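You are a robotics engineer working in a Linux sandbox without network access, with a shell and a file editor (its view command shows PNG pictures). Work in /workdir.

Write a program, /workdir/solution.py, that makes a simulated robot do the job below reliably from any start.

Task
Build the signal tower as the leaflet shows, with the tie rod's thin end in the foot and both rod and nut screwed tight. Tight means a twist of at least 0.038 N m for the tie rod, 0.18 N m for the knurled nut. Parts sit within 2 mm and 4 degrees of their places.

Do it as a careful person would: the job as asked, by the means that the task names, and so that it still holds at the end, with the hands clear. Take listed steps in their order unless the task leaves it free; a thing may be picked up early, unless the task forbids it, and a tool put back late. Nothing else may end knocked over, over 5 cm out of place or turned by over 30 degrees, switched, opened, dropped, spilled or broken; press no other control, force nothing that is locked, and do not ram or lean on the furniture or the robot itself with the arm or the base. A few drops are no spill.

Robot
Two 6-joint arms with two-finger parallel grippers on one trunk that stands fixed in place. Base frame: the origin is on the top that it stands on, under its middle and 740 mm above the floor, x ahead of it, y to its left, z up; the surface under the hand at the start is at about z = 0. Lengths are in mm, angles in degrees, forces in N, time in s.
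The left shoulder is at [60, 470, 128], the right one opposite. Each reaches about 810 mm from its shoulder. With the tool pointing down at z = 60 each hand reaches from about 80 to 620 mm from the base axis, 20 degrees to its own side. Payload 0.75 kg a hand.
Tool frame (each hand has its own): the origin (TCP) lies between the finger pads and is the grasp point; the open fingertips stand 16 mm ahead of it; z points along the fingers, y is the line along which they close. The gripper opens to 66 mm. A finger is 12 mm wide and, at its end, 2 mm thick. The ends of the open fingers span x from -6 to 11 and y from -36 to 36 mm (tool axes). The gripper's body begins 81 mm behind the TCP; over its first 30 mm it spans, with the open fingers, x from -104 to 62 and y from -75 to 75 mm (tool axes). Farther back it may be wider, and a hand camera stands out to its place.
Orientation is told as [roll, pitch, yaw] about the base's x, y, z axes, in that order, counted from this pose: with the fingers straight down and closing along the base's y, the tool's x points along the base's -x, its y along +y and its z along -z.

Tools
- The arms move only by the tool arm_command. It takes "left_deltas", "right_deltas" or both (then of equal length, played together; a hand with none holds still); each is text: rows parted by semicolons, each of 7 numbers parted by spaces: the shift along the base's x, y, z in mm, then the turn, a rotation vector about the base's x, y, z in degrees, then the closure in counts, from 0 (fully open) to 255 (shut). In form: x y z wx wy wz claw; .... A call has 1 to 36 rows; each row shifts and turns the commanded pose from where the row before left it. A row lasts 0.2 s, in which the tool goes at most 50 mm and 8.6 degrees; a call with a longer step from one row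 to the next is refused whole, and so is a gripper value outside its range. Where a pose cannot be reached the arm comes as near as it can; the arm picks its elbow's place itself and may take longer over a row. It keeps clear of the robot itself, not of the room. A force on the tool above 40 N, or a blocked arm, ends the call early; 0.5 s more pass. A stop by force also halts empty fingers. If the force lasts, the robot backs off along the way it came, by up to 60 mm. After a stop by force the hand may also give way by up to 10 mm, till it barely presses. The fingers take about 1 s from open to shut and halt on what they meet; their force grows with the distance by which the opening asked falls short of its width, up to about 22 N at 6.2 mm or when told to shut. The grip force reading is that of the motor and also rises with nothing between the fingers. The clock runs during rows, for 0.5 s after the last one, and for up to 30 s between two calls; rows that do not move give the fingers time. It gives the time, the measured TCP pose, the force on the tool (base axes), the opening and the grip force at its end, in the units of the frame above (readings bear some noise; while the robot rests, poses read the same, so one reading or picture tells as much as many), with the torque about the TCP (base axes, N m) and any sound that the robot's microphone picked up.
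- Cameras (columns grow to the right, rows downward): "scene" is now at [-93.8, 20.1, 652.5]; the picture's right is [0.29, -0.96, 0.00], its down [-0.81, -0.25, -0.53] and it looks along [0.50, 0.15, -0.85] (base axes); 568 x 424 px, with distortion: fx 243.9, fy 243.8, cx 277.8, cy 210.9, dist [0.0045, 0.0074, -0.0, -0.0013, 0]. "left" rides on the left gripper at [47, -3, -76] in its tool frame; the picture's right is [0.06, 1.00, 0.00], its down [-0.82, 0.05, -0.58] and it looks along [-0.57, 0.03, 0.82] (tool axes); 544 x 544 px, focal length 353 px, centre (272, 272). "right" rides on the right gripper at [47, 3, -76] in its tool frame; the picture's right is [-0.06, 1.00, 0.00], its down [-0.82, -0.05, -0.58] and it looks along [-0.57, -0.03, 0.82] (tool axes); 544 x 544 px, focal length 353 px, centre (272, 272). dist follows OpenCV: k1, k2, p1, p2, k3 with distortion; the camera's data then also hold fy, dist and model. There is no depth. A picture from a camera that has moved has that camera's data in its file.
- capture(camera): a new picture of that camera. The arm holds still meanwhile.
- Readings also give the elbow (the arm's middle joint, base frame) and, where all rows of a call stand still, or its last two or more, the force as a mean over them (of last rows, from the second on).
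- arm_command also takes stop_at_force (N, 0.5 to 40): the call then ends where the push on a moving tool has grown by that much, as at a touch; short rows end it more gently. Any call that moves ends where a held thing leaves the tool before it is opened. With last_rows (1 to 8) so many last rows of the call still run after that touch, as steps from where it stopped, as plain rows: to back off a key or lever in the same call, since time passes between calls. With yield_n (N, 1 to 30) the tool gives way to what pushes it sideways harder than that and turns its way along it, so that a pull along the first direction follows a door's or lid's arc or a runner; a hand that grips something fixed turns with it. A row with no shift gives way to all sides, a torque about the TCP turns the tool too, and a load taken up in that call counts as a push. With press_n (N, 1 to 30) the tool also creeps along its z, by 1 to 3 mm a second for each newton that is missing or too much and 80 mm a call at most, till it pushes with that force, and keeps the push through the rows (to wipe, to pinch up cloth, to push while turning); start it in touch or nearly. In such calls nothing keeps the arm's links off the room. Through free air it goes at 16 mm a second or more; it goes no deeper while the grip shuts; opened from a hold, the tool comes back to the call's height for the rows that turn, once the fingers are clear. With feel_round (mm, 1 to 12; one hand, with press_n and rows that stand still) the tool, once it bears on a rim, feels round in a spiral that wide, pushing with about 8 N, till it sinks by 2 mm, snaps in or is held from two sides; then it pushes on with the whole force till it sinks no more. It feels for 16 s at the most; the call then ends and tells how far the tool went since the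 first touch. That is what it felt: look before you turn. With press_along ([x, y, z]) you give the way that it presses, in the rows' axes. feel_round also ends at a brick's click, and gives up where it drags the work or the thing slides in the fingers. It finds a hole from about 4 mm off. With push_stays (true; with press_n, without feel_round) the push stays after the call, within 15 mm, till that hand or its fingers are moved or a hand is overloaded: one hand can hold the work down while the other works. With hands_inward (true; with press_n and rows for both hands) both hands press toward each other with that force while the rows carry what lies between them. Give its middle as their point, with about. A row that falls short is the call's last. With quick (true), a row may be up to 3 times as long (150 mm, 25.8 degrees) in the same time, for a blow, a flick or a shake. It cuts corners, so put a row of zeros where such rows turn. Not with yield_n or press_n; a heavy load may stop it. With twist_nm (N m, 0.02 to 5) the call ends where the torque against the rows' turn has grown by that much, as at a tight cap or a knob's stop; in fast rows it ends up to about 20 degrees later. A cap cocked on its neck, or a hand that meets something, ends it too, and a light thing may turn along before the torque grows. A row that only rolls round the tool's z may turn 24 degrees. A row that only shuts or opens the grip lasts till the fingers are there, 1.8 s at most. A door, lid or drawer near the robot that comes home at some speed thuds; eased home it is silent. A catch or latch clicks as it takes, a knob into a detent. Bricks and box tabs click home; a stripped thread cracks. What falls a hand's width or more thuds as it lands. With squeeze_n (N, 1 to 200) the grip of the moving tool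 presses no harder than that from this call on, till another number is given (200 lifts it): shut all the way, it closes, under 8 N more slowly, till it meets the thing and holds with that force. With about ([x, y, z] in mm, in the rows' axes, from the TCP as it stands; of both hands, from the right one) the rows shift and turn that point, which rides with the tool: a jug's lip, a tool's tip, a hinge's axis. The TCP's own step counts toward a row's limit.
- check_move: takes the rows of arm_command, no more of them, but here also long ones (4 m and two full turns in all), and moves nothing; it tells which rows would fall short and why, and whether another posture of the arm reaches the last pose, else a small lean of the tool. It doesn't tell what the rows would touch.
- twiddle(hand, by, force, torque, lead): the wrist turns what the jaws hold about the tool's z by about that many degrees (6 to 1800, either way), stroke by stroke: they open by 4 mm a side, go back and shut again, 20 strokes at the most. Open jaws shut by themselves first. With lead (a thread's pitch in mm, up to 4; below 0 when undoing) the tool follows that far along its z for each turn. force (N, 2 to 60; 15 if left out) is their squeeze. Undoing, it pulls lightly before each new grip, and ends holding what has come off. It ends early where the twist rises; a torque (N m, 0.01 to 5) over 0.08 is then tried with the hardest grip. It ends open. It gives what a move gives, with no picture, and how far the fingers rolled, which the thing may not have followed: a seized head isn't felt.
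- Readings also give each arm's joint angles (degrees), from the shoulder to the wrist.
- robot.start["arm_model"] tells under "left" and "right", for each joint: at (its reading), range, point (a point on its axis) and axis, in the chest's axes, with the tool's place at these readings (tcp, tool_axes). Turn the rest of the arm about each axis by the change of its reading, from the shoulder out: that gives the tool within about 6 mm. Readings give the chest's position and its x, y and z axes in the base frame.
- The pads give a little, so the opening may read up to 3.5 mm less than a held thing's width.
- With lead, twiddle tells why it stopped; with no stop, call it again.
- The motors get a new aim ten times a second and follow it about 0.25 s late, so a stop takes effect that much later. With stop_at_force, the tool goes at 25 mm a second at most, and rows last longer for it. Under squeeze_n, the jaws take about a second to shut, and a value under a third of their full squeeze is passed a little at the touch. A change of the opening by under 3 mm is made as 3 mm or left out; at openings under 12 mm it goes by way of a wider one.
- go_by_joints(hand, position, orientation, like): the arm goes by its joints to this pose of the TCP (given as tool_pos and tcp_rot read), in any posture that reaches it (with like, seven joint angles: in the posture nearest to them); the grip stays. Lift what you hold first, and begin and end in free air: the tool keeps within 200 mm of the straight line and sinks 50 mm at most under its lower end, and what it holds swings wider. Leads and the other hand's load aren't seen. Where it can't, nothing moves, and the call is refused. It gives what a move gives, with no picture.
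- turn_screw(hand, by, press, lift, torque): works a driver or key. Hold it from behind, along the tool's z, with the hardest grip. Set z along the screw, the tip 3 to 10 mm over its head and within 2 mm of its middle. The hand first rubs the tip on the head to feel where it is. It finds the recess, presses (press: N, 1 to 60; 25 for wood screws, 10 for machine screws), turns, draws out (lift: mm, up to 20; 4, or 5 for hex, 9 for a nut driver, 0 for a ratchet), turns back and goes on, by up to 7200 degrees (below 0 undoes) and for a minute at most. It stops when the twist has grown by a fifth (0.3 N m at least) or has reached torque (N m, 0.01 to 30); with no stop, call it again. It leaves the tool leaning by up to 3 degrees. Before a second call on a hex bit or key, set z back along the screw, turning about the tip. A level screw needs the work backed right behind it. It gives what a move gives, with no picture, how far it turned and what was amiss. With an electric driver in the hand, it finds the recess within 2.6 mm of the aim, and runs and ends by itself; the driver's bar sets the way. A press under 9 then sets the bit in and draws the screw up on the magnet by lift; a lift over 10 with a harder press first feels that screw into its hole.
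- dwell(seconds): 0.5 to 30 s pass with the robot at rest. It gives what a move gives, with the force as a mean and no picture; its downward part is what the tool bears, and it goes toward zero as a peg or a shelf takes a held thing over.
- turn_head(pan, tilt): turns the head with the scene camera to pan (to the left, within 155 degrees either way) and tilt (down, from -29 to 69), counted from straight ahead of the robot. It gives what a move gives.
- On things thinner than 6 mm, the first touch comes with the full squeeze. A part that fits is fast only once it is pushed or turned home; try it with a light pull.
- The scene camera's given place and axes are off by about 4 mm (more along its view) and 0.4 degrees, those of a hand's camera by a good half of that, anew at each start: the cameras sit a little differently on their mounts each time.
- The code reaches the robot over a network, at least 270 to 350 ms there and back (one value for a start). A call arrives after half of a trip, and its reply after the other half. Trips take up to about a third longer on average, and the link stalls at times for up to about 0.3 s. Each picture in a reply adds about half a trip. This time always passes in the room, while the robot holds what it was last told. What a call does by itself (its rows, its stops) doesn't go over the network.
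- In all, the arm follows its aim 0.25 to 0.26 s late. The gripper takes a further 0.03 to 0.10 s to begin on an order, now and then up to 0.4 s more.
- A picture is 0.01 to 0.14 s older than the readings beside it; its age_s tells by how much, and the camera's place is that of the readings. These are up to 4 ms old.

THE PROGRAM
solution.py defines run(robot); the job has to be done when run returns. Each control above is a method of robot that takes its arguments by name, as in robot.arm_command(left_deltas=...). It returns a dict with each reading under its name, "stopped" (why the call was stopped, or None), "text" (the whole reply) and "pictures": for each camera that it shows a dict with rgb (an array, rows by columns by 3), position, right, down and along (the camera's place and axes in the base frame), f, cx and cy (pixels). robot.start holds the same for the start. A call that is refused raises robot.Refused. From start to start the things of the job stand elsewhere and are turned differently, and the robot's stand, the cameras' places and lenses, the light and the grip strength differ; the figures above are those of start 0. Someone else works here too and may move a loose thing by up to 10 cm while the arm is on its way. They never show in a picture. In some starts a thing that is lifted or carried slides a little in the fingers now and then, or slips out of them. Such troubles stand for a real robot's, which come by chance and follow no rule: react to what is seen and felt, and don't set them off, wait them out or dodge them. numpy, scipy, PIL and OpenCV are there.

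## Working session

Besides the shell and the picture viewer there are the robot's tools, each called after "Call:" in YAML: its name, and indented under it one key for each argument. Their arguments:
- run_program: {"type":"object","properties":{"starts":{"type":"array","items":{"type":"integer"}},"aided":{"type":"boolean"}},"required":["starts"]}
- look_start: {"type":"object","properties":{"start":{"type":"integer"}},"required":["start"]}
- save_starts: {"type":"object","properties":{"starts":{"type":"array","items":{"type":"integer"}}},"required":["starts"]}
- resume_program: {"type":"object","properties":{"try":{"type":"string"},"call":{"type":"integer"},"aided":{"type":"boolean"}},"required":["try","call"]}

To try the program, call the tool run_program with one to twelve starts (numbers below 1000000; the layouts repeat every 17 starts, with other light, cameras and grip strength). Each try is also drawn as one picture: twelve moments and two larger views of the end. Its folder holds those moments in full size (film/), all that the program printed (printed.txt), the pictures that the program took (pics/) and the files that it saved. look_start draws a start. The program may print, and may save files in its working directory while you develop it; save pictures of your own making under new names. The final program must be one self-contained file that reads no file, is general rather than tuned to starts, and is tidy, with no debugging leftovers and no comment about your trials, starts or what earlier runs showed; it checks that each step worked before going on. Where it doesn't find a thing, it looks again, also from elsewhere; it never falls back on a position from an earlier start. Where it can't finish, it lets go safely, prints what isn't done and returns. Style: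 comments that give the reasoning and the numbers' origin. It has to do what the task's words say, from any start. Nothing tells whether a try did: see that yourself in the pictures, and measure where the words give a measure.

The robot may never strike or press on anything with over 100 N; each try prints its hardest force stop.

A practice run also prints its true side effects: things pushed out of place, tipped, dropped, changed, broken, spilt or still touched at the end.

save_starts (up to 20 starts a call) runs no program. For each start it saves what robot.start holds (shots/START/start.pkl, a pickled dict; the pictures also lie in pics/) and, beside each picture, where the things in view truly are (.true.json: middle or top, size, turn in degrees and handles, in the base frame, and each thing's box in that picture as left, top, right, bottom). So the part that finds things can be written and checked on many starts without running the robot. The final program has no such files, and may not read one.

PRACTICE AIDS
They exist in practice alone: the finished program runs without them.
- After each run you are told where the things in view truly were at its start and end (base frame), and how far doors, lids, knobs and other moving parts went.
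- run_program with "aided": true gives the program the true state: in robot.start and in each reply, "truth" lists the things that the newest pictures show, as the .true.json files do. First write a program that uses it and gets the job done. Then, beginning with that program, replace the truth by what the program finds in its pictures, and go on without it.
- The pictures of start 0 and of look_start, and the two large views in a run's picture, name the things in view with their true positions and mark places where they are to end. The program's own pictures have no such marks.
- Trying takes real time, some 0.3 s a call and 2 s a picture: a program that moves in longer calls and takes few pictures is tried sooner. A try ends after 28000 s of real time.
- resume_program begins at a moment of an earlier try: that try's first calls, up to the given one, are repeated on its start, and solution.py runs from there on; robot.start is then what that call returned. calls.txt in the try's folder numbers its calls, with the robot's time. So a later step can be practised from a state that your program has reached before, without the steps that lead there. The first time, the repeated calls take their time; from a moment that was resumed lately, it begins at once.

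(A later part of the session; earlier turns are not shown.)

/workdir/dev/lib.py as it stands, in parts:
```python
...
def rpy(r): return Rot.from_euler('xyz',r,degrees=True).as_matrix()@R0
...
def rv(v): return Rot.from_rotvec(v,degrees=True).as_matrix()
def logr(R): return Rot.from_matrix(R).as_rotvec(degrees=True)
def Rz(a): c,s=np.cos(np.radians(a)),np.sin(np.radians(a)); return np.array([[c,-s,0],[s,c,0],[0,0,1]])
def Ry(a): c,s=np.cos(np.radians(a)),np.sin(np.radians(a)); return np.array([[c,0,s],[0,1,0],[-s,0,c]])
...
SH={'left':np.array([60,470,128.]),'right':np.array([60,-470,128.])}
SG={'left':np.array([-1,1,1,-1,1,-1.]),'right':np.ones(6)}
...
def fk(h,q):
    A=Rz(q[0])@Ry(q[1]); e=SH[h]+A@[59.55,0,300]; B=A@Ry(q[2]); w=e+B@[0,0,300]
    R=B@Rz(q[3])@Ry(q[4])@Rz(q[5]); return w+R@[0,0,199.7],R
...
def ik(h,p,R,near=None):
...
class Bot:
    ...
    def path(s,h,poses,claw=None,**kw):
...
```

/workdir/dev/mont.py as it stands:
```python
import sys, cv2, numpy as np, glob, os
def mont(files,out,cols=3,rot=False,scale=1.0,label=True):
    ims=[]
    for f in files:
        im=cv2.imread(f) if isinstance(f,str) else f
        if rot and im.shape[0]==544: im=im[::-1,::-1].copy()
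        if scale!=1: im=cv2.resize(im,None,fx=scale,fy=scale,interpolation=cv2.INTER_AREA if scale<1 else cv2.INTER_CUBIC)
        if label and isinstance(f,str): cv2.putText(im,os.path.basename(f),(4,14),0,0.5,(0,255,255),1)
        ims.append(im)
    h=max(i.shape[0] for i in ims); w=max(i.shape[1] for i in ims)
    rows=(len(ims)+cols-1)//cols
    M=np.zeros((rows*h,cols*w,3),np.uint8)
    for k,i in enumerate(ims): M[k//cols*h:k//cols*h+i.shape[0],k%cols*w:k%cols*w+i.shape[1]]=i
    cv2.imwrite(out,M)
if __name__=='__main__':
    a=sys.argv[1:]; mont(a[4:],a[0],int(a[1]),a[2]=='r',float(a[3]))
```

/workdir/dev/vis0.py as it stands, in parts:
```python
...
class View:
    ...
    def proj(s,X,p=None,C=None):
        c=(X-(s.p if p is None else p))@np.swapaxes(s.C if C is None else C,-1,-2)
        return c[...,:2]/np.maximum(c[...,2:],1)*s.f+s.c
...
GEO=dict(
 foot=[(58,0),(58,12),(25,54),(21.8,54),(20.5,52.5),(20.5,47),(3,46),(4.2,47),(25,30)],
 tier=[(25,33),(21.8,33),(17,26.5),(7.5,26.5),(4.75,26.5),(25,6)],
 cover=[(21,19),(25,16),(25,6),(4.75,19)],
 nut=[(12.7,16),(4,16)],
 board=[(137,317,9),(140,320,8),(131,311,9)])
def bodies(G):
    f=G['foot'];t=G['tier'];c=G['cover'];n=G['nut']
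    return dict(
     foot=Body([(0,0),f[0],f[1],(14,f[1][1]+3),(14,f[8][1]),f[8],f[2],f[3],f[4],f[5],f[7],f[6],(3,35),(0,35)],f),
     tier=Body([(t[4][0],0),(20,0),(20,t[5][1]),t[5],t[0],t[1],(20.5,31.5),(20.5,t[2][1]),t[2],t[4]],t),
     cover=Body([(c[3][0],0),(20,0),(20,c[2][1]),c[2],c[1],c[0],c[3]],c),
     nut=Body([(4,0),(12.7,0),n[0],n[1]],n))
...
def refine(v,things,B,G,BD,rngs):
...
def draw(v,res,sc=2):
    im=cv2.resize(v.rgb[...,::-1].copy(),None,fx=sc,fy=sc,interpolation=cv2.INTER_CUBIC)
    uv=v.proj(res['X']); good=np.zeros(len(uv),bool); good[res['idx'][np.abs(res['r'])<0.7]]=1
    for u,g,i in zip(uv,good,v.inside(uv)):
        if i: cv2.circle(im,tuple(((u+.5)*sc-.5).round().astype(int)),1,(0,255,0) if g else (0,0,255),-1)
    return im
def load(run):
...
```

View /workdir/pics/a.png

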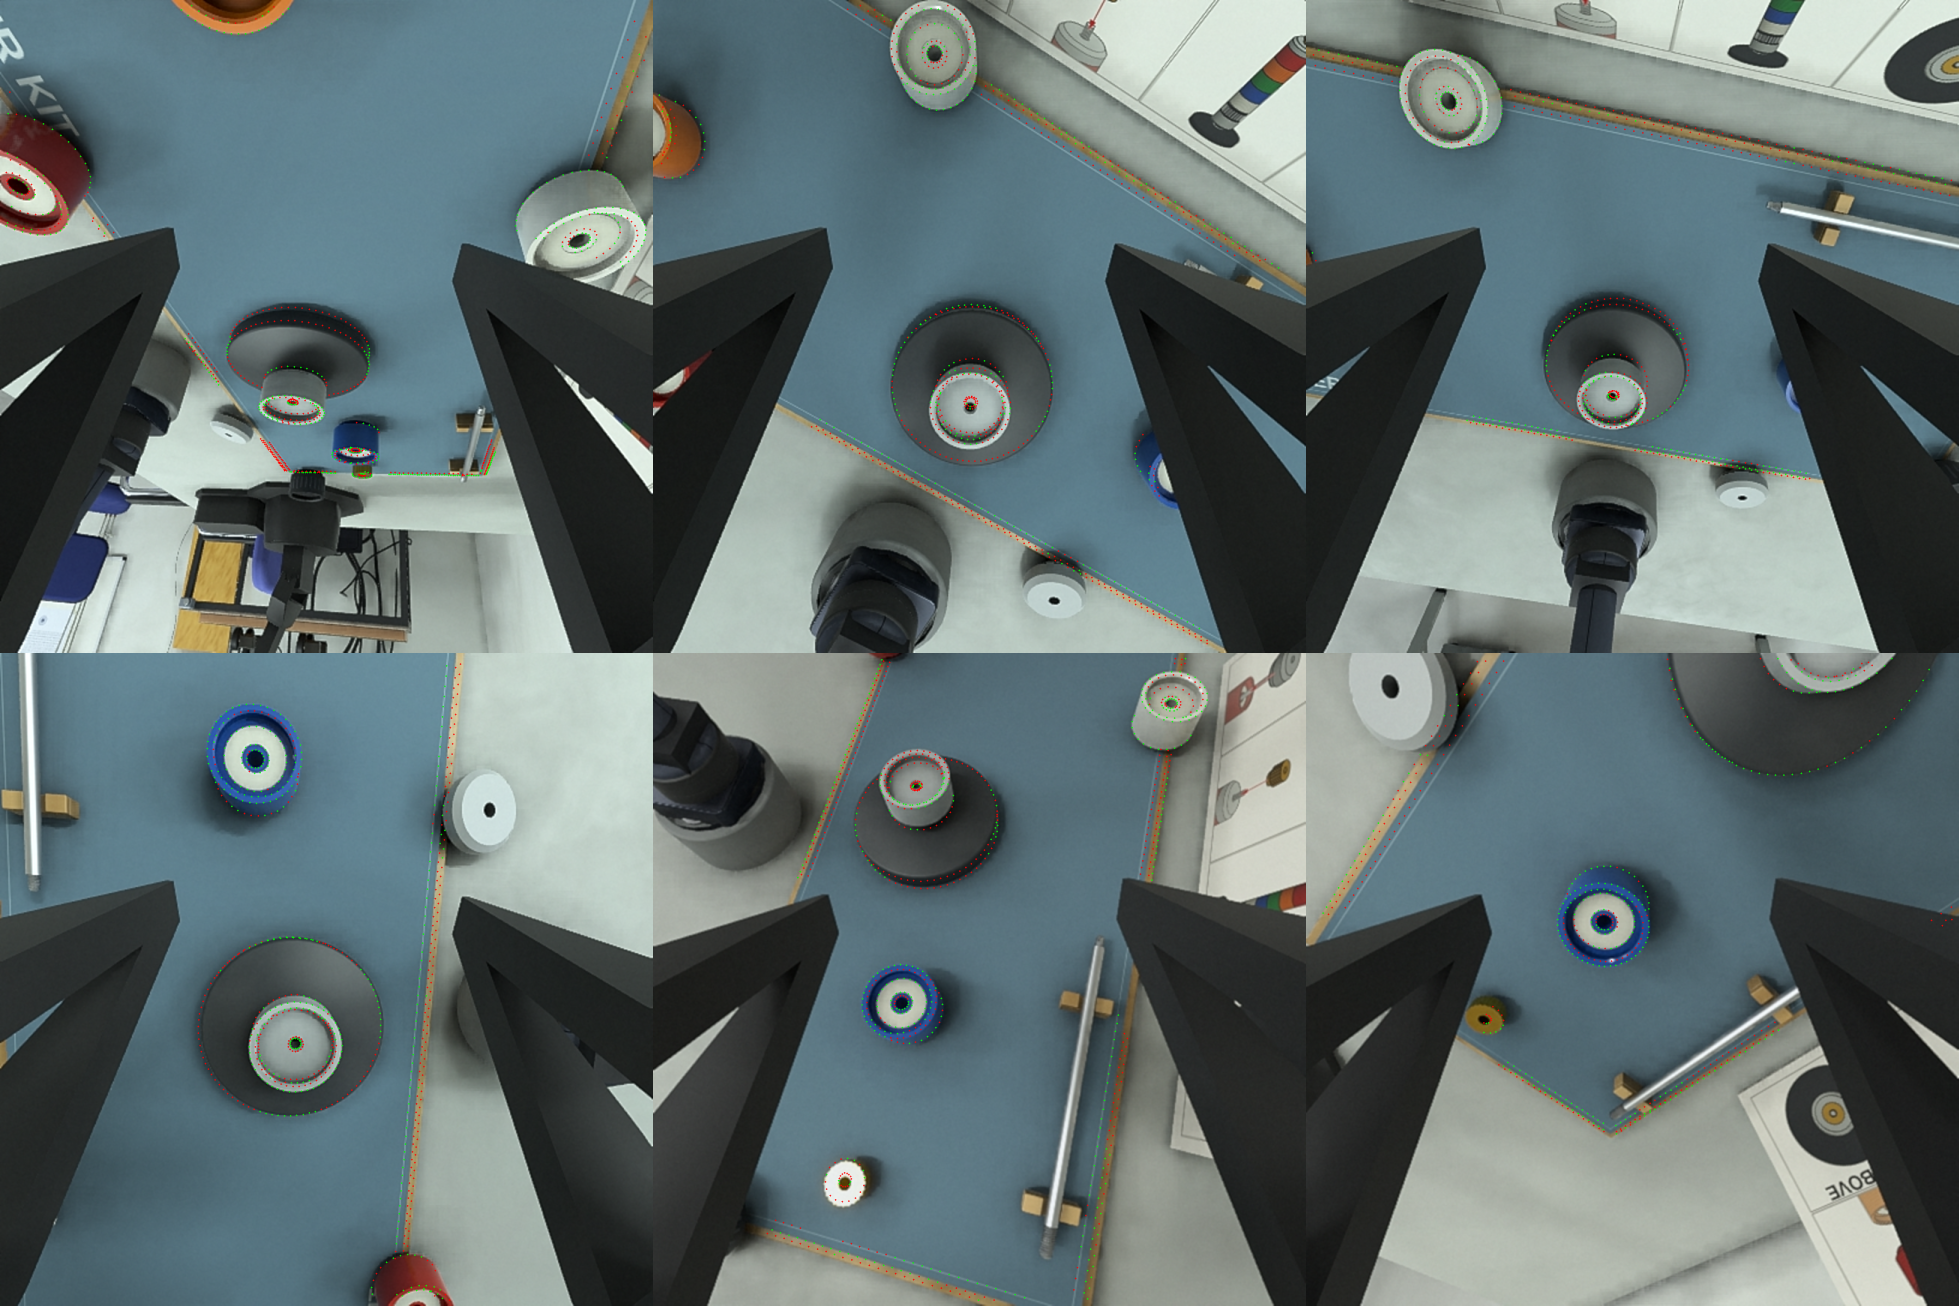

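```bash
cd /workdir; cat > dev/t4.py <<'EOF'
from vis0 import *
from mont import mont
np.set_printoptions(precision=2,suppress=True,linewidth=200)
G={k:[list(x) for x in v] for k,v in GEO.items()}
G['board']=[[135,315,9],[140,320,8.5],[130,310,9]]
G['foot'][1]=[58,14]
data=[]
for run in ('runs/006_start1','runs/006_start13'):
    things,B,shots=load(run); P=pickle.load(open(run+'/poses.pkl','rb')); vs=[]
    for s,(p,C,fr) in zip(shots,P):
        v=View(s['pic']); v.p,v.C=p,C; vs.append(v)
    data.append((run,things,B,vs,[t[2].copy() for t in things]))
ix={};n=0
for k in G:
    for i in range(len(G[k])): ix[k,i]=n; n+=len(G[k][i])
for d in data:
    for t in d[1]: ix[d[0],t[0]]=n; n+=2
for it,rng in enumerate([5,4,3,3,2.5,2,2,2]):
    BD=bodies(G); H=np.zeros((n,n)); g=np.zeros(n); st={}
    for run,things,B,vs,t0 in data:
        for v in vs:
            R=refine(v,things,B,G,BD,[rng]); X=R['X'][R['idx']]; O=R['O'][R['idx']]; I=[R['I'][i] for i in R['idx']]
            v.R=R
            D=np.stack([((v.proj(X+e*1e-3)-v.proj(X))*R['n']).sum(1)/1e-3 for e in np.eye(3)],1)
            A=np.zeros((len(X),n))
            for j,(k,i,name) in enumerate(I):
                o=ix[k,i]; st.setdefault((k,i),[]).append(R['r'][j])
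                if k=='board': A[j,o+(abs(O[j,1])>0.5)]=D[j]@O[j]; A[j,o+2]=D[j,2]
                else: A[j,o]=D[j]@O[j]; A[j,o+1]=D[j,2]; A[j,ix[run,name]:ix[run,name]+2]=D[j,:2]
            w=R['w']; Jm=R['J']; Hi=np.linalg.inv(R['H']+np.eye(6)*.05); K=A.T@(Jm*w[:,None])
            H+=A.T@(A*w[:,None])-K@Hi@K.T; g+=A.T@(w*R['r'])-K@Hi@(Jm.T@(w*R['r']))
        for t,c in zip(things,t0):
            o=ix[run,t[0]]; H[o,o]+=50;H[o+1,o+1]+=50; g[o:o+2]+=50*(t[2]-c)[:2]
    o=ix['tier',0]+1; H[o,o]+=1e5
    d=-np.linalg.solve(H+np.eye(n)*2,g)
    for k in G:
        for i in range(len(G[k])): G[k][i]=list(np.array(G[k][i])+d[ix[k,i]:ix[k,i]+len(G[k][i])])
    for run,things,B,vs,t0 in data:
        for t in things: t[2][:2]+=d[ix[run,t[0]]:ix[run,t[0]]+2]
for k in G:
    for i in range(len(G[k])):
        r=np.array(st.get((k,i),[9])); print(k,i,np.array(G[k][i]),len(r),'med|r| %.2f'%np.median(np.abs(r)))
for run,things,B,vs,t0 in data:
    print([(t[0],(t[2]-c)[:2]) for t,c in zip(things,t0)])
    pickle.dump([(v.p,v.C,(np.abs(v.R['r'])<0.7).sum()/v.R['tot'],v.R['H']) for v in vs],open(run+'/poses2.pkl','wb'))
    print(np.array([(np.abs(v.R['r'])<0.7).sum()/v.R['tot'] for v in vs]))
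pickle.dump(G,open('dev/G.pkl','wb'))
vs=data[0][3]; mont([draw(vs[k],vs[k].R) for k in (0,3,13,15,17,31)],'pics/a.png',3,scale=0.6)
EOF
time python3 dev/t4.py
```

```text
foot 0 [57.82  1.99] 2216 med|r| 0.32
foot 1 [57.84 14.58] 5859 med|r| 0.24
foot 2 [25.17 54.11] 3360 med|r| 0.14
foot 3 [21.19 52.78] 2851 med|r| 0.22
foot 4 [21.18 52.79] 2844 med|r| 0.22
foot 5 [21.07 47.64] 1757 med|r| 0.34
foot 6 [ 2.79 46.72] 1199 med|r| 0.24
foot 7 [ 2.81 46.73] 1198 med|r| 0.24
foot 8 [24.99 33.09] 1391 med|r| 0.29
tier 0 [25.05 33.  ] 5326 med|r| 0.22
tier 1 [21.03 31.82] 4548 med|r| 0.24
tier 2 [16.94 27.49] 3420 med|r| 0.32
tier 3 [ 7.11 27.  ] 2108 med|r| 0.32
tier 4 [ 4.19 26.64] 2521 med|r| 0.24
tier 5 [25.04  5.99] 3070 med|r| 0.19
cover 0 [21.02 19.01] 629 med|r| 0.10
cover 1 [25.11 14.99] 889 med|r| 0.12
cover 2 [24.97  5.72] 480 med|r| 0.21
cover 3 [ 3.88 19.13] 408 med|r| 0.25
nut 0 [12.8  15.71] 362 med|r| 0.30
nut 1 [ 3.43 16.09] 348 med|r| 0.19
board 0 [134.03 314.05   8.78] 7192 med|r| 0.11
board 1 [139.74 319.74   6.78] 7137 med|r| 0.20
board 2 [128.84 308.82   8.96] 6586 med|r| 0.06
[('foot', array([-0.06, -0.03])), ('white lamp tier', array([-0.  ,  0.01])), ('blue lamp tier', array([-0.06,  0.01])), ('green lamp tier', array([0.  , 0.03])), ('orange lamp tier', array([-0.03, -0.03])), ('red lamp tier', array([-0.01,  0.  ])), ('knurled nut', array([-0.03, -0.02]))]
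[0.8  0.9  0.87 0.93 0.84 0.76 0.96 0.94 0.77 0.39 0.9  0.87 0.9  0.79 0.9  0.45 0.88 0.93 0.84 0.92 0.9  0.93 0.87 0.41 0.92 0.93 0.91 0.93 0.88 0.88 0.91 0.93 0.93 0.78 0.86 0.93 0.86 0.87 0.78
 0.9  0.78 0.87 0.72 0.84 0.86 0.86 0.86 0.89 0.43 0.9  0.73 0.86]
[('foot', array([-0.05, -0.02])), ('white lamp tier', array([-0.06, -0.02])), ('blue lamp tier', array([-0.02, -0.05])), ('green lamp tier', array([-0.03, -0.01])), ('orange lamp tier', array([-0.03, -0.02])), ('red lamp tier', array([0.08, 0.04])), ('tower cover', array([ 0.06, -0.07])), ('knurled nut', array([ 0.01, -0.01]))]
[0.91 0.82 0.89 0.73 0.79 0.85 0.9  0.89 0.94 0.41 0.79 0.75 0.77 0.73 0.87 0.85 0.85 0.57 0.79 0.83 0.86 0.9  0.86 0.88 0.94 0.82 0.87 0.75 0.88 0.66 0.89 0.9  0.27 0.89 0.84 0.71 0.88 0.86 0.4
 0.87 0.91 0.46 0.9  0.87 0.96 0.76 0.52 0.82 0.42 0.88 0.39 0.85]
real	0m11.434s
user	0m21.246s
sys	0m0.580s
```

View /workdir/pics/a.png

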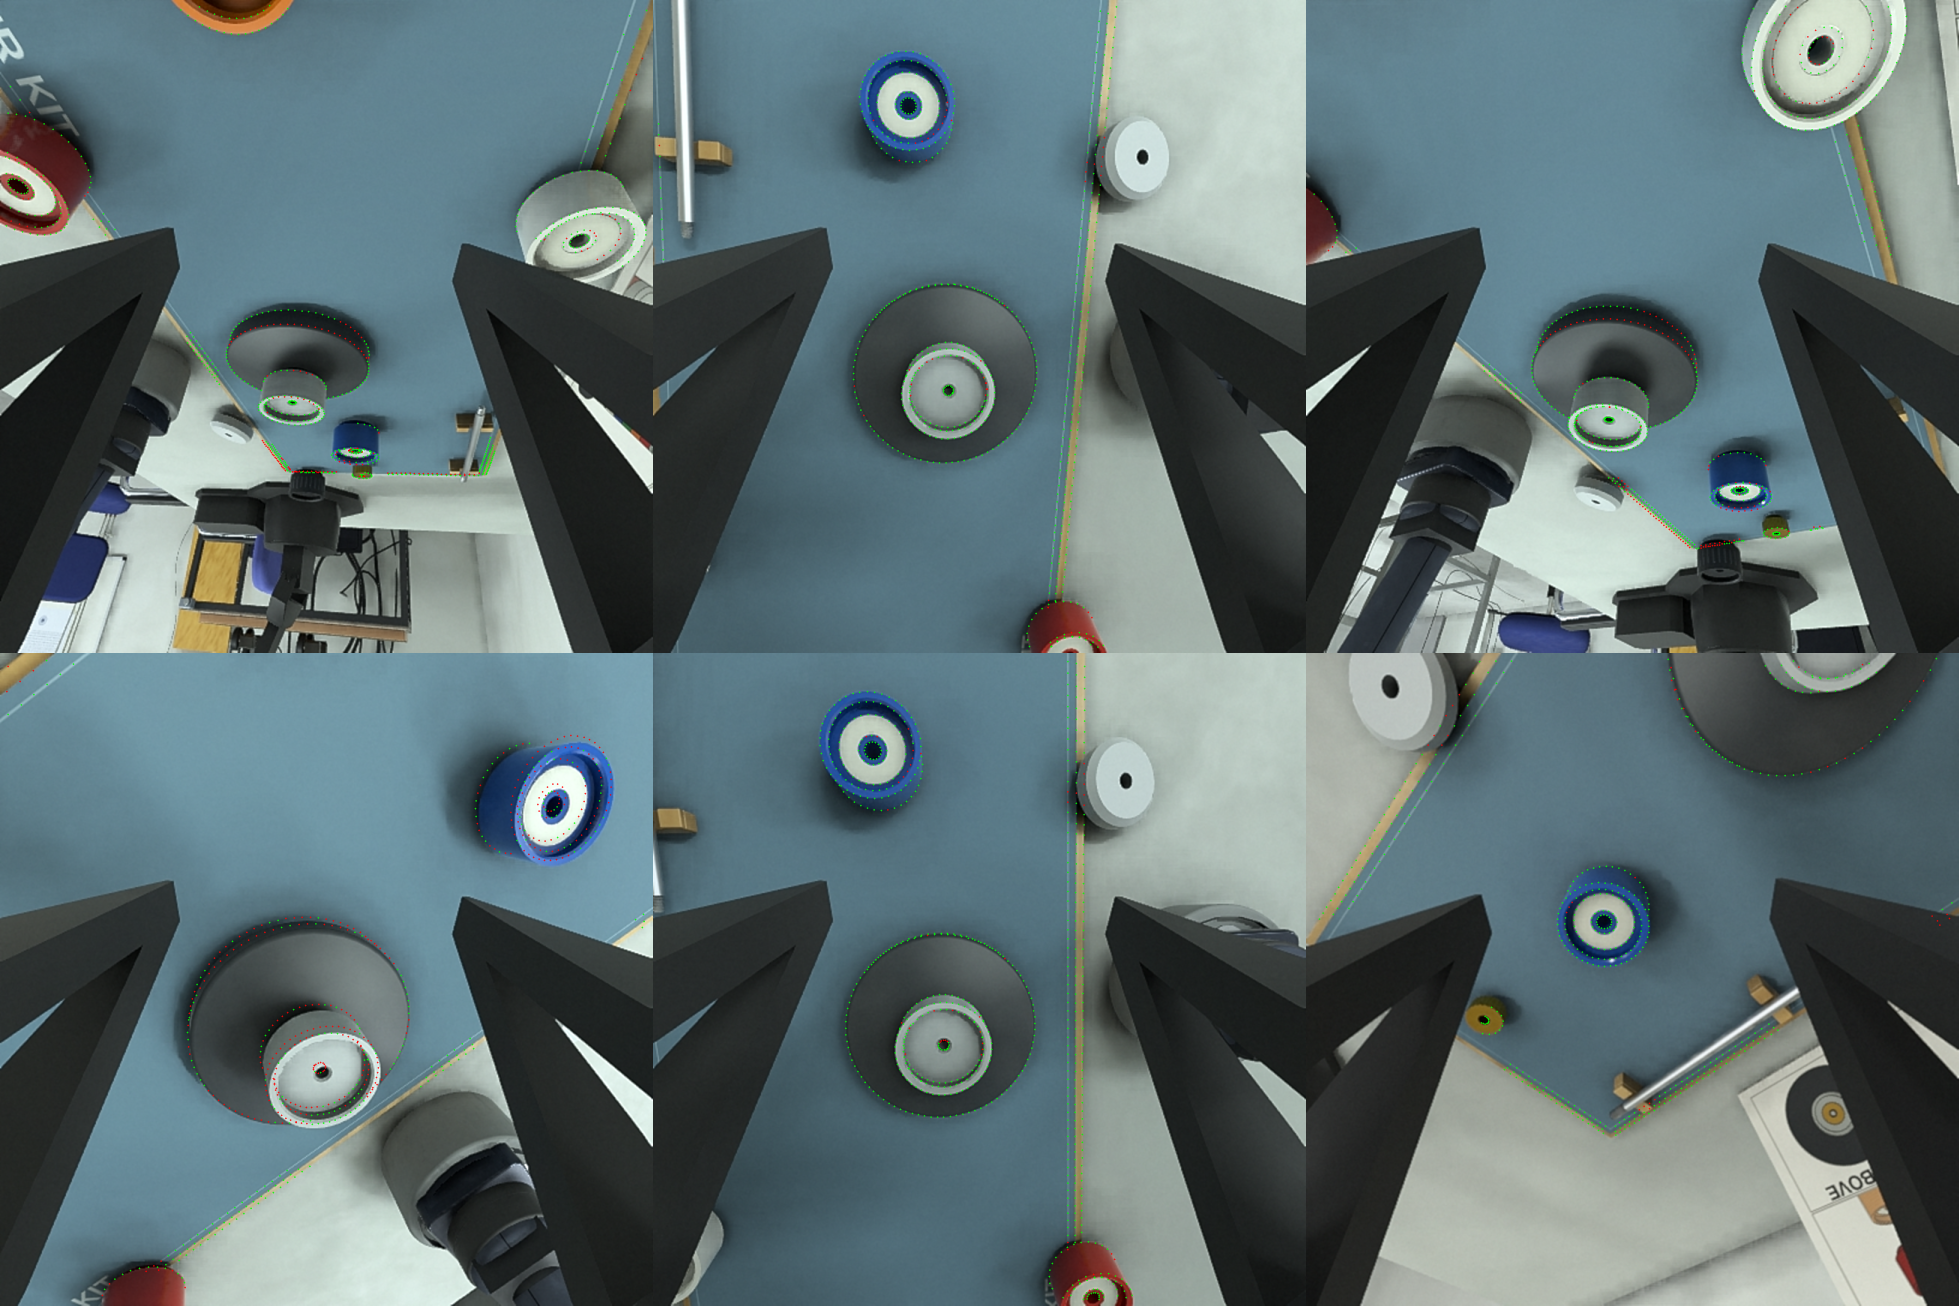

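```bash
cd /workdir; cat > dev/t5.py <<'EOF'
from vis0 import *
from scipy.optimize import least_squares
np.set_printoptions(precision=2,suppress=True,linewidth=200)
def frames(h,q):
    A0=Rz(q[0]);A=A0@Ry(q[1]); e=SH[h]+A@[59.55,0,300]; B=A@Ry(q[2]); w=e+B@[0,0,300]; C=B@Rz(q[3]); D=C@Ry(q[4]); R=D@Rz(q[5])
    ax=[A0[:,2],A[:,1],B[:,1],C[:,2],D[:,1],R[:,2]]; pt=[SH[h],SH[h],e,w,w,w]
    ms=[(1,0.8,SH[h]+A@[20,0,206]),(2,0.32,e+B@[0,0,105]),(3,0.41,e+B@[0,0,250]),(4,0.11,w+D@[0,0,47]),(5,0.6,w+R@[-12,0,100])]
    return np.array([sum(m*9.81e-3*np.cross(c-pt[i],[0,0,-1])@ax[i] for k,m,c in ms if k>=i) for i in range(6)])
D={}
for run in ('runs/006_start1','runs/006_start13'):
    things,B,shots=load(run); P=pickle.load(open(run+'/poses2.pkl','rb'))
    for h in SH:
        rows=[]
        for s,(p,C,fr,H) in zip(shots,P):
            if s['h']!=h or fr<0.7: continue
            v=View(s['pic']); tp=np.array(s['r'][h+'_tool_pos']); R=rpy(s['r'][h+'_tcp_rot'])
            q=np.array(s['r'][h+'_joint angles'])[J]*SG[h]
            rows.append(dict(q=q,tp=tp,R=R,mp=R.T@(v.p-tp),mC=v.C@R,p=p,C=C,H=H,tau=frames(h,q),qc=ik(h,*s['cmd'],q)))
        mp=np.mean([r['mp'] for r in rows],0); mC=Rot.from_matrix([r['mC'] for r in rows]).mean().as_matrix()
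        print(run,h,mp,np.std([r['mp'] for r in rows],0),mC.round(4).tolist())
        for r in rows:
            r['q']=ik(h,r['tp'],r['R'],r['q'])
            Rt=r['C'].T@mC; r['dq']=ik(h,r['p']-Rt@mp,Rt,r['q'])-r['q']
        D[run,h]=(rows,mp,mC)
        if run.endswith('t1') and h=='left' or run.endswith('13') and h=='right':
            for r in rows: print(r['q'].round(0),'dq',r['dq'],'tau',r['tau'][1:])
pickle.dump(D,open('dev/D.pkl','wb'))
EOF
python3 dev/t5.py
```

```text
runs/006_start1 left [ 47.18  -3.22 -76.36] [0.6  0.46 0.28] [[0.06, 0.9982, -0.0002], [-0.8168, 0.049, -0.5749], [-0.5738, 0.0346, 0.8183]]
[-42. -15. 124. -17.  65.  71.] dq [ 2.28  0.71 -0.22 -2.83  1.23 -0.55] tau [ 2.78  3.34  0.22  0.08 -0.  ]
[-78.  23.  62.  27. 101.  81.] dq [ 1.64 -0.1   0.28 -2.34  0.61 -1.4 ] tau [ 6.56  3.35 -0.22 -0.05 -0.  ]
[-64.  35.  38.  12. 105. 114.] dq [ 1.5   0.55 -0.82 -2.63  1.33 -1.62] tau [ 7.43  3.27 -0.06 -0.   -0.  ]
[ -76.   15.   80.  -10.   57. -160.] dq [ 1.24 -0.09  0.26 -2.63  1.68 -1.75] tau [6.14 3.64 0.07 0.23 0.  ]
[-42.   3.  92.   7.  73. 150.] dq [ 1.58  0.74 -0.75 -2.92  1.5  -1.36] tau [ 4.77  3.49 -0.05  0.07 -0.  ]
[-49.  -6. 119. -14.  62.  70.] dq [ 2.05  0.55 -0.3  -2.65  1.35 -1.05] tau [ 3.66  3.25  0.19  0.07 -0.  ]
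[-48.  -3. 107. -41.  95. -66.] dq [ 1.63 -0.1   0.13 -1.94  2.09 -1.67] tau [ 3.89  3.16  0.36 -0.18  0.  ]
[-78.  15.  81.  12.  58. 156.] dq [ 1.4   0.12 -0.09 -2.86  1.56 -1.44] tau [ 6.11  3.64 -0.09  0.22 -0.  ]
[-78.  18.  83.   9.  54. 160.] dq [ 1.31  0.34 -0.46 -2.82  2.05 -1.31] tau [ 6.35  3.55 -0.06  0.2  -0.  ]
[-76.  25.  69.  11.  70. 148.] dq [ 1.36  0.2  -0.28 -3.05  1.58 -1.25] tau [ 6.9   3.54 -0.08  0.12 -0.  ]
[ -76.   43.   34.   -9.   93. -164.] dq [ 1.22 -0.22  0.49 -2.61  1.61 -1.87] tau [8.08 3.38 0.08 0.05 0.01]
[ -76.   28.   59.   -9.   74. -164.] dq [ 1.26 -0.14  0.3  -2.62  1.68 -1.73] tau [7.22 3.55 0.08 0.13 0.  ]
[-54.   6.  98.  -5.  76.  75.] dq [ 1.86  0.4  -0.27 -2.55  1.24 -1.06] tau [ 4.96  3.34  0.12  0.02 -0.  ]
[-62.  10.  97. -50.  63. -91.] dq [ 1.37 -0.23  0.34 -2.37  2.01 -2.05] tau [5.4  3.42 0.37 0.01 0.  ]
[-74.  26.  76.  14.  72. 117.] dq [ 1.5   0.19 -0.16 -2.51  1.24 -1.57] tau [ 6.83  3.38 -0.08  0.03 -0.  ]
[ -76.   17.   79.  -12.   59. -154.] dq [ 1.23 -0.13  0.23 -2.57  1.95 -1.87] tau [6.27 3.62 0.09 0.2  0.  ]
[-76.  40.  51.   7.  85. 154.] dq [ 1.3   0.24 -0.27 -2.55  1.54 -1.57] tau [ 7.95  3.4  -0.05 -0.02 -0.01]
[ -31.  -34.  128.  -36.   67. -113.] dq [ 1.89  0.56 -0.09 -2.85  2.11 -1.14] tau [1.12 3.6  0.3  0.14 0.  ]
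[-77.  24.  66.   6.  69. 165.] dq [ 1.31  0.05  0.04 -2.72  1.51 -1.64] tau [ 6.84  3.59 -0.04  0.17  0.  ]
[-76.  25.  60.  15.  80. 137.] dq [ 1.42  0.23 -0.26 -2.7   1.47 -1.68] tau [ 6.92  3.53 -0.12  0.12 -0.  ]
[-69.  24.  56.  18. 101.  96.] dq [ 1.63  0.2  -0.27 -2.57  1.19 -1.64] tau [ 6.64  3.35 -0.12 -0.01 -0.  ]
[-59.  -3. 103. -14.  81. -89.] dq [ 1.58 -0.15  0.3  -1.99  1.8  -1.53] tau [ 4.1   3.35  0.08 -0.02  0.  ]
[-36. -36. 127. -42.  87. -92.] dq [ 2.1   0.2   0.11 -2.47  2.4  -1.3 ] tau [0.79 3.45 0.37 0.01 0.  ]
runs/006_start1 right [ 47.02   2.79 -77.25] [0.67 0.95 0.4 ] [[-0.0601, 0.9982, -0.0002], [-0.8168, -0.0493, -0.5748], [-0.5738, -0.0343, 0.8183]]
runs/006_start13 left [ 47.16  -3.01 -76.02] [0.5  0.44 0.34] [[0.0601, 0.9982, -0.0003], [-0.8167, 0.049, -0.575], [-0.5739, 0.0348, 0.8182]]
runs/006_start13 right [ 47.15   2.88 -76.98] [0.51 0.7  0.24] [[-0.0597, 0.9982, -0.0002], [-0.8168, -0.049, -0.5748], [-0.5738, -0.0341, 0.8183]]
[  57.   10.  109.  -46.   27. -117.] dq [ 1.15  0.76 -0.05 -4.88 -0.21  0.03] tau [ 5.34  3.36  0.16  0.18 -0.  ]
[ 58.  18.  84.   3.  76. -43.] dq [ 1.41  0.58 -0.22 -2.47 -0.13 -1.78] tau [ 6.22  3.42 -0.08  0.07  0.  ]
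[  61.   23.   65.  -10.   63. -119.] dq [ 1.17  0.36  0.27 -2.85 -0.55 -2.03] tau [ 6.91  3.7   0.04  0.27 -0.02]
[  73.  -17.  114.  -38.   62. -114.] dq [ 1.4   0.62 -0.11 -3.04  0.16 -1.55] tau [2.87 3.61 0.3  0.14 0.  ]
[ 60.  31.  55.  11.  91. 115.] dq [ 1.05  1.07 -1.   -2.42  0.02 -2.21] tau [ 7.26  3.43 -0.06  0.01 -0.  ]
[32. 11. 91. 53. 70. 91.] dq [ 1.22  0.5  -0.22 -2.07 -0.64 -2.61] tau [ 5.59  3.47 -0.43 -0.   -0.  ]
[ 64.  27.  62.   3.  92. 106.] dq [ 1.09  1.16 -1.11 -2.54  0.25 -2.24] tau [ 6.96  3.4   0.03 -0.02 -0.  ]
[ 44.  22.  80.  15.  76. -78.] dq [ 1.37  0.07  0.4  -2.62 -0.63 -2.05] tau [ 6.52  3.38 -0.22  0.03  0.  ]
[ 16.   8. 102.  54.  77.  76.] dq [ 1.31  0.44 -0.36 -2.17 -0.41 -2.4 ] tau [ 5.02  3.22 -0.43 -0.12 -0.  ]
[  80.   49.   31.  -44.   94. -103.] dq [ 1.06  0.27  0.66 -2.55 -0.24 -1.77] tau [8.46 3.41 0.39 0.07 0.  ]
[  79.   52.   26.  -41.   96. -105.] dq [ 1.06 -0.07  1.21 -2.47 -0.47 -1.58] tau [8.59 3.37 0.36 0.08 0.  ]
[  82.   57.   24.  -38.   83. -150.] dq [ 0.9   0.35  0.39 -2.51 -0.39 -2.04] tau [8.95 3.49 0.36 0.12 0.03]
[  71.   47.   29.   -8.   77. -163.] dq [ 0.98  0.49  0.12 -2.6  -0.52 -2.3 ] tau [ 8.51  3.55  0.07  0.23 -0.  ]
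[ 61.  21.  84.  46.  42. 116.] dq [ 1.08  1.   -0.86 -2.23 -0.2  -2.35] tau [ 6.7   3.66 -0.27  0.19 -0.  ]
[ 42.  18.  97.  27.  43. 128.] dq [ 1.19  0.58 -0.4  -2.78 -0.44 -2.05] tau [ 6.09  3.31 -0.15  0.16 -0.  ]
[ 62.   7.  94.   2.  76. -19.] dq [ 1.55  0.75 -0.46 -2.55  0.15 -2.02] tau [ 5.15  3.45 -0.04  0.09  0.  ]
[  62.   37.   52.   -2.   89. -159.] dq [ 1.01  0.3   0.27 -2.46 -0.62 -2.3 ] tau [ 7.7   3.39 -0.   -0.03  0.  ]
[ 66.  36.  49.  18.  66. 148.] dq [ 0.95  1.01 -0.88 -2.42 -0.18 -2.41] tau [ 7.91  3.66 -0.15  0.24 -0.  ]
[ 52.  -3. 109.  35.  61. 104.] dq [ 1.37  0.77 -0.48 -2.34 -0.63 -2.13] tau [ 4.15  3.42 -0.26  0.06 -0.  ]
```

```bash
cd /workdir; python3 - <<'EOF'
import pickle,numpy as np,sys
sys.path.insert(0,'dev')
from vis0 import *
np.set_printoptions(precision=4,suppress=True,linewidth=200)
for h in SH:
    M=[];P=[]
    for s in range(34):
        d=pickle.load(open(f'shots/{s}/start.pkl','rb')); v=View(d['pictures'][h]); R=rpy(d[h+'_tcp_rot'])
        P.append(R.T@(v.p-d[h+'_tool_pos'])); M.append(v.C@R)
    print(h,np.mean(P,0),np.std(P,0),Rot.from_matrix(M).mean().as_matrix().round(5).tolist(),np.std(M,0).max())
EOF
cat > dev/t6.py <<'EOF'
from vis0 import *
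from scipy.optimize import least_squares
np.set_printoptions(precision=2,suppress=True,linewidth=200)
MP={'left':np.array([47.1,-2.85,-76.4]),'right':np.array([47.1,2.85,-76.4])}
def mc(h):
    s=1 if h=='left' else -1
    U,_,V=np.linalg.svd([[0.06*s,0.9982,0],[-0.8168,0.049*s,-0.5749],[-0.5738,0.0345*s,0.8183]]); return U@V
MC={h:mc(h) for h in SH}
def frames(h,q):
    A0=Rz(q[0]);A=A0@Ry(q[1]); e=SH[h]+A@[59.55,0,300]; B=A@Ry(q[2]); w=e+B@[0,0,300]; C=B@Rz(q[3]); D=C@Ry(q[4]); R=D@Rz(q[5])
    ax=[A0[:,2],A[:,1],B[:,1],C[:,2],D[:,1],R[:,2]]; pt=[SH[h],SH[h],e,w,w,w]
    ms=[(1,0.8,SH[h]+A@[20,0,206]),(2,0.32,e+B@[0,0,105]),(3,0.41,e+B@[0,0,250]),(4,0.11,w+D@[0,0,47]),(5,0.6,w+R@[-12,0,100])]
    return np.array([sum(m*9.81e-3*np.cross(c-pt[i],[0,0,-1])@ax[i] for k,m,c in ms if k>=i) for i in range(6)])
def getrows(run,h,thr=0.7):
    things,B,shots=load(run); P=pickle.load(open(run+'/poses2.pkl','rb')); rows=[]
    for s,(p,C,fr,H) in zip(shots,P):
        if s['h']!=h or fr<thr: continue
        v=View(s['pic']); R=v.C.T@MC[h]; q=ik(h,v.p-R@MP[h],R,np.array(s['r'][h+'_joint angles'])[J]*SG[h])
        rows.append(dict(q=q,p=p,C=C,H=H,tau=frames(h,q),qc=ik(h,*s['cmd'],q)))
    return rows
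def fit(h,rows,feat,nf):
    def res(x,raw=False):
        o=[]
        for r in rows:
            p,R=fk(h,r['q']+x[:6]+feat(r,x[12:])); cp=p+R@(MP[h]+x[6:9]); C=MC[h]@rv(x[9:12])@R.T
            e=np.r_[cp-r['p'],logr(C.T@r['C'])]
            o.append(e if raw else np.linalg.cholesky(np.linalg.inv(np.linalg.inv(r['H'])*.5+np.diag([.3,.3,.3,.05,.05,.05])**2)).T@e)
        return np.array(o) if raw else np.r_[np.ravel(o),x[6:9]/3,x[9:12]/.3,x[12:]/3]
    s=least_squares(res,np.zeros(12+nf),loss='soft_l1'); return s.x,res(s.x,True),s.cost
if __name__=='__main__':
  for run in ('runs/006_start1','runs/006_start13'):
    for h in SH:
        rows=getrows(run,h); print(run,h,len(rows))
        for name,feat,nf in (('none',lambda r,x:0,0),('compl',lambda r,x:np.r_[0,x*r['tau'][1:5],0],4),
              ('compl+back',lambda r,x:np.r_[0,x[:4]*r['tau'][1:5],0]+x[4:]*np.clip(r['q']-r['qc']-[0,.9,.5,0,0,0],-.5,.5),10),
              ('compl+scale',lambda r,x:np.r_[0,x[:4]*r['tau'][1:5],0]+x[4:]*(r['q']-[0,20,80,0,70,0])/100,10),
              ('compl+sign',lambda r,x:np.r_[0,x[:4]*r['tau'][1:5],0]+np.r_[0,0,0,x[4:]*np.tanh(r['tau'][3:5]/0.03),0],6)):
            x,e,c=fit(h,rows,feat,nf); print('  %-12s'%name,'%.0f'%c,'rms',np.sqrt((e**2).mean(0)),'off',x[:6],'mount',x[6:12],x[12:])
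EOF
python3 dev/t6.py
```

```text
left [ 46.9593  -2.6778 -76.1516] [0.5811 0.5111 0.1567] [[0.06, 0.9982, -0.0002], [-0.81677, 0.04898, -0.57489], [-0.57384, 0.03466, 0.81823]] 0.0011529313433337534
right [ 47.0077   2.5275 -77.023 ] [0.7974 0.7269 0.2176] [[-0.05964, 0.99822, -0.00016], [-0.81673, -0.04889, -0.57494], [-0.57393, -0.03416, 0.81819]] 0.0012477478558551136
runs/006_start1 left 23
  none         97 rms [1.34 0.43 0.29 0.11 0.17 0.03] off [ 1.43 -0.    0.11 -2.35  1.5  -1.66] mount [0.23 2.11 0.42 0.44 0.18 0.01] []
  compl        91 rms [1.18 0.46 0.25 0.11 0.12 0.04] off [ 1.43  0.17  0.12 -2.33  1.48 -1.66] mount [0.18 2.12 0.13 0.44 0.21 0.01] [-0.02 -0.01 -0.4  -0.09]
  compl+back   90 rms [1.17 0.45 0.25 0.11 0.12 0.04] off [ 1.43  0.17  0.07 -2.34  1.49 -1.66] mount [0.18 2.1  0.16 0.44 0.21 0.01] [-0.02  0.01 -0.15 -0.09 -0.01 -0.01  0.01 -0.14  0.02 -0.02]
  compl+scale  77 rms [0.65 0.58 0.27 0.12 0.12 0.06] off [ 1.53  1.04 -0.39 -2.33  1.55 -1.66] mount [0.44 2.1  0.07 0.44 0.22 0.01] [-0.17  0.16 -0.32 -1.04  0.15  0.7  -0.61 -0.04 -0.82 -0.01]
  compl+sign   90 rms [1.2  0.47 0.25 0.11 0.11 0.04] off [ 1.43  0.17  0.03 -2.34  1.48 -1.66] mount [0.17 2.12 0.14 0.44 0.22 0.01] [-0.02  0.02 -0.29 -0.5  -0.03  0.07]
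runs/006_start1 right 25
  none         51 rms [0.34 0.4  0.53 0.05 0.06 0.03] off [-0.08  0.14 -0.1   0.05 -0.05 -0.23] mount [-1.44  0.97  2.88 -0.19 -0.08  0.01] []
  compl        37 rms [0.38 0.39 0.32 0.05 0.06 0.03] off [-0.09  0.4  -0.04  0.06 -0.04 -0.24] mount [-1.52  0.93  2.87 -0.19 -0.09  0.01] [-0.04 -0.03  0.03  0.07]
  compl+back   33 rms [0.35 0.36 0.26 0.05 0.07 0.03] off [-0.09  0.36 -0.19  0.07 -0.03 -0.25] mount [-1.56  0.93  2.91 -0.18 -0.09  0.01] [-0.03  0.02  0.1   0.09  0.03 -0.05 -0.08 -0.03  0.03 -0.04]
  compl+scale  25 rms [0.22 0.21 0.26 0.05 0.06 0.03] off [ 0.11  0.87 -0.44  0.07 -0.17 -0.24] mount [-1.33  0.92  2.23 -0.18 -0.1   0.01] [-0.11  0.11 -0.14  0.33 -0.3   0.81  0.19 -0.12  0.29 -0.01]
  compl+sign   37 rms [0.38 0.39 0.32 0.05 0.07 0.03] off [-0.09  0.41 -0.08  0.06 -0.04 -0.24] mount [-1.53  0.92  2.87 -0.19 -0.09  0.01] [-0.04 -0.02  0.07 -0.09 -0.01  0.03]
runs/006_start13 left 24
  none         112 rms [0.67 0.96 1.   0.18 0.06 0.09] off [ 0.74 -0.62  0.51 -2.53 -0.24 -2.94] mount [ 0.24  0.77 -0.85  0.04  0.02  0.01] []
  compl        107 rms [0.7  0.94 0.9  0.19 0.08 0.1 ] off [ 0.74 -0.8   1.23 -2.53 -0.26 -2.94] mount [ 0.28  0.82 -0.96  0.03  0.    0.01] [ 0.03 -0.21  0.11  0.2 ]
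  compl+back   103 rms [0.65 0.91 0.88 0.19 0.08 0.11] off [ 0.75 -0.81  1.25 -2.53 -0.24 -2.94] mount [ 0.28  0.87 -0.8   0.04  0.    0.01] [ 0.03 -0.22  0.14  0.27 -0.1   0.02  0.01 -0.02 -0.09  0.03]
  compl+scale  101 rms [0.51 0.89 0.92 0.18 0.07 0.12] off [ 0.98  0.39  0.29 -2.53 -0.18 -2.94] mount [ 0.25  0.77 -0.57  0.03 -0.    0.01] [-0.17  0.06  0.04 -0.11  0.39  1.64 -0.09 -0.11 -0.09  0.01]
  compl+sign   107 rms [0.71 0.94 0.9  0.19 0.07 0.1 ] off [ 0.74 -0.8   1.25 -2.53 -0.26 -2.94] mount [ 0.28  0.82 -0.96  0.03  0.    0.01] [ 0.03 -0.21  0.13  0.28 -0.01 -0.01]
runs/006_start13 right 19
  none         104 rms [1.15 0.5  0.54 0.12 0.27 0.07] off [ 1.11  0.89 -0.82 -2.36  0.13 -2.24] mount [-0.38  1.32  0.46  0.2  -0.14  0.01] []
  compl        99 rms [1.03 0.54 0.61 0.12 0.24 0.07] off [ 1.13  0.65 -0.79 -2.39  0.11 -2.22] mount [-0.39  1.36  0.58  0.18 -0.14  0.01] [0.03 0.   0.02 0.01]
  compl+back   97 rms [1.01 0.55 0.59 0.12 0.24 0.07] off [ 1.13  0.6  -0.96 -2.39  0.13 -2.21] mount [-0.38  1.48  0.57  0.19 -0.13  0.01] [ 0.03  0.05 -0.01  0.13  0.01 -0.03 -0.05  0.02 -0.23 -0.03]
  compl+scale  92 rms [1.05 0.5  0.42 0.11 0.25 0.07] off [ 1.16  1.9  -2.04 -2.4   0.08 -2.22] mount [-0.25  1.4   0.52  0.17 -0.15  0.01] [-0.17  0.37 -0.43  0.12 -0.05  1.65  0.11 -0.35  0.22 -0.01]
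  compl+sign   99 rms [1.04 0.55 0.61 0.12 0.25 0.07] off [ 1.12  0.64 -0.85 -2.39  0.11 -2.22] mount [-0.41  1.35  0.6   0.17 -0.13  0.01] [ 0.03  0.02 -0.08 -0.23  0.02  0.04]
```

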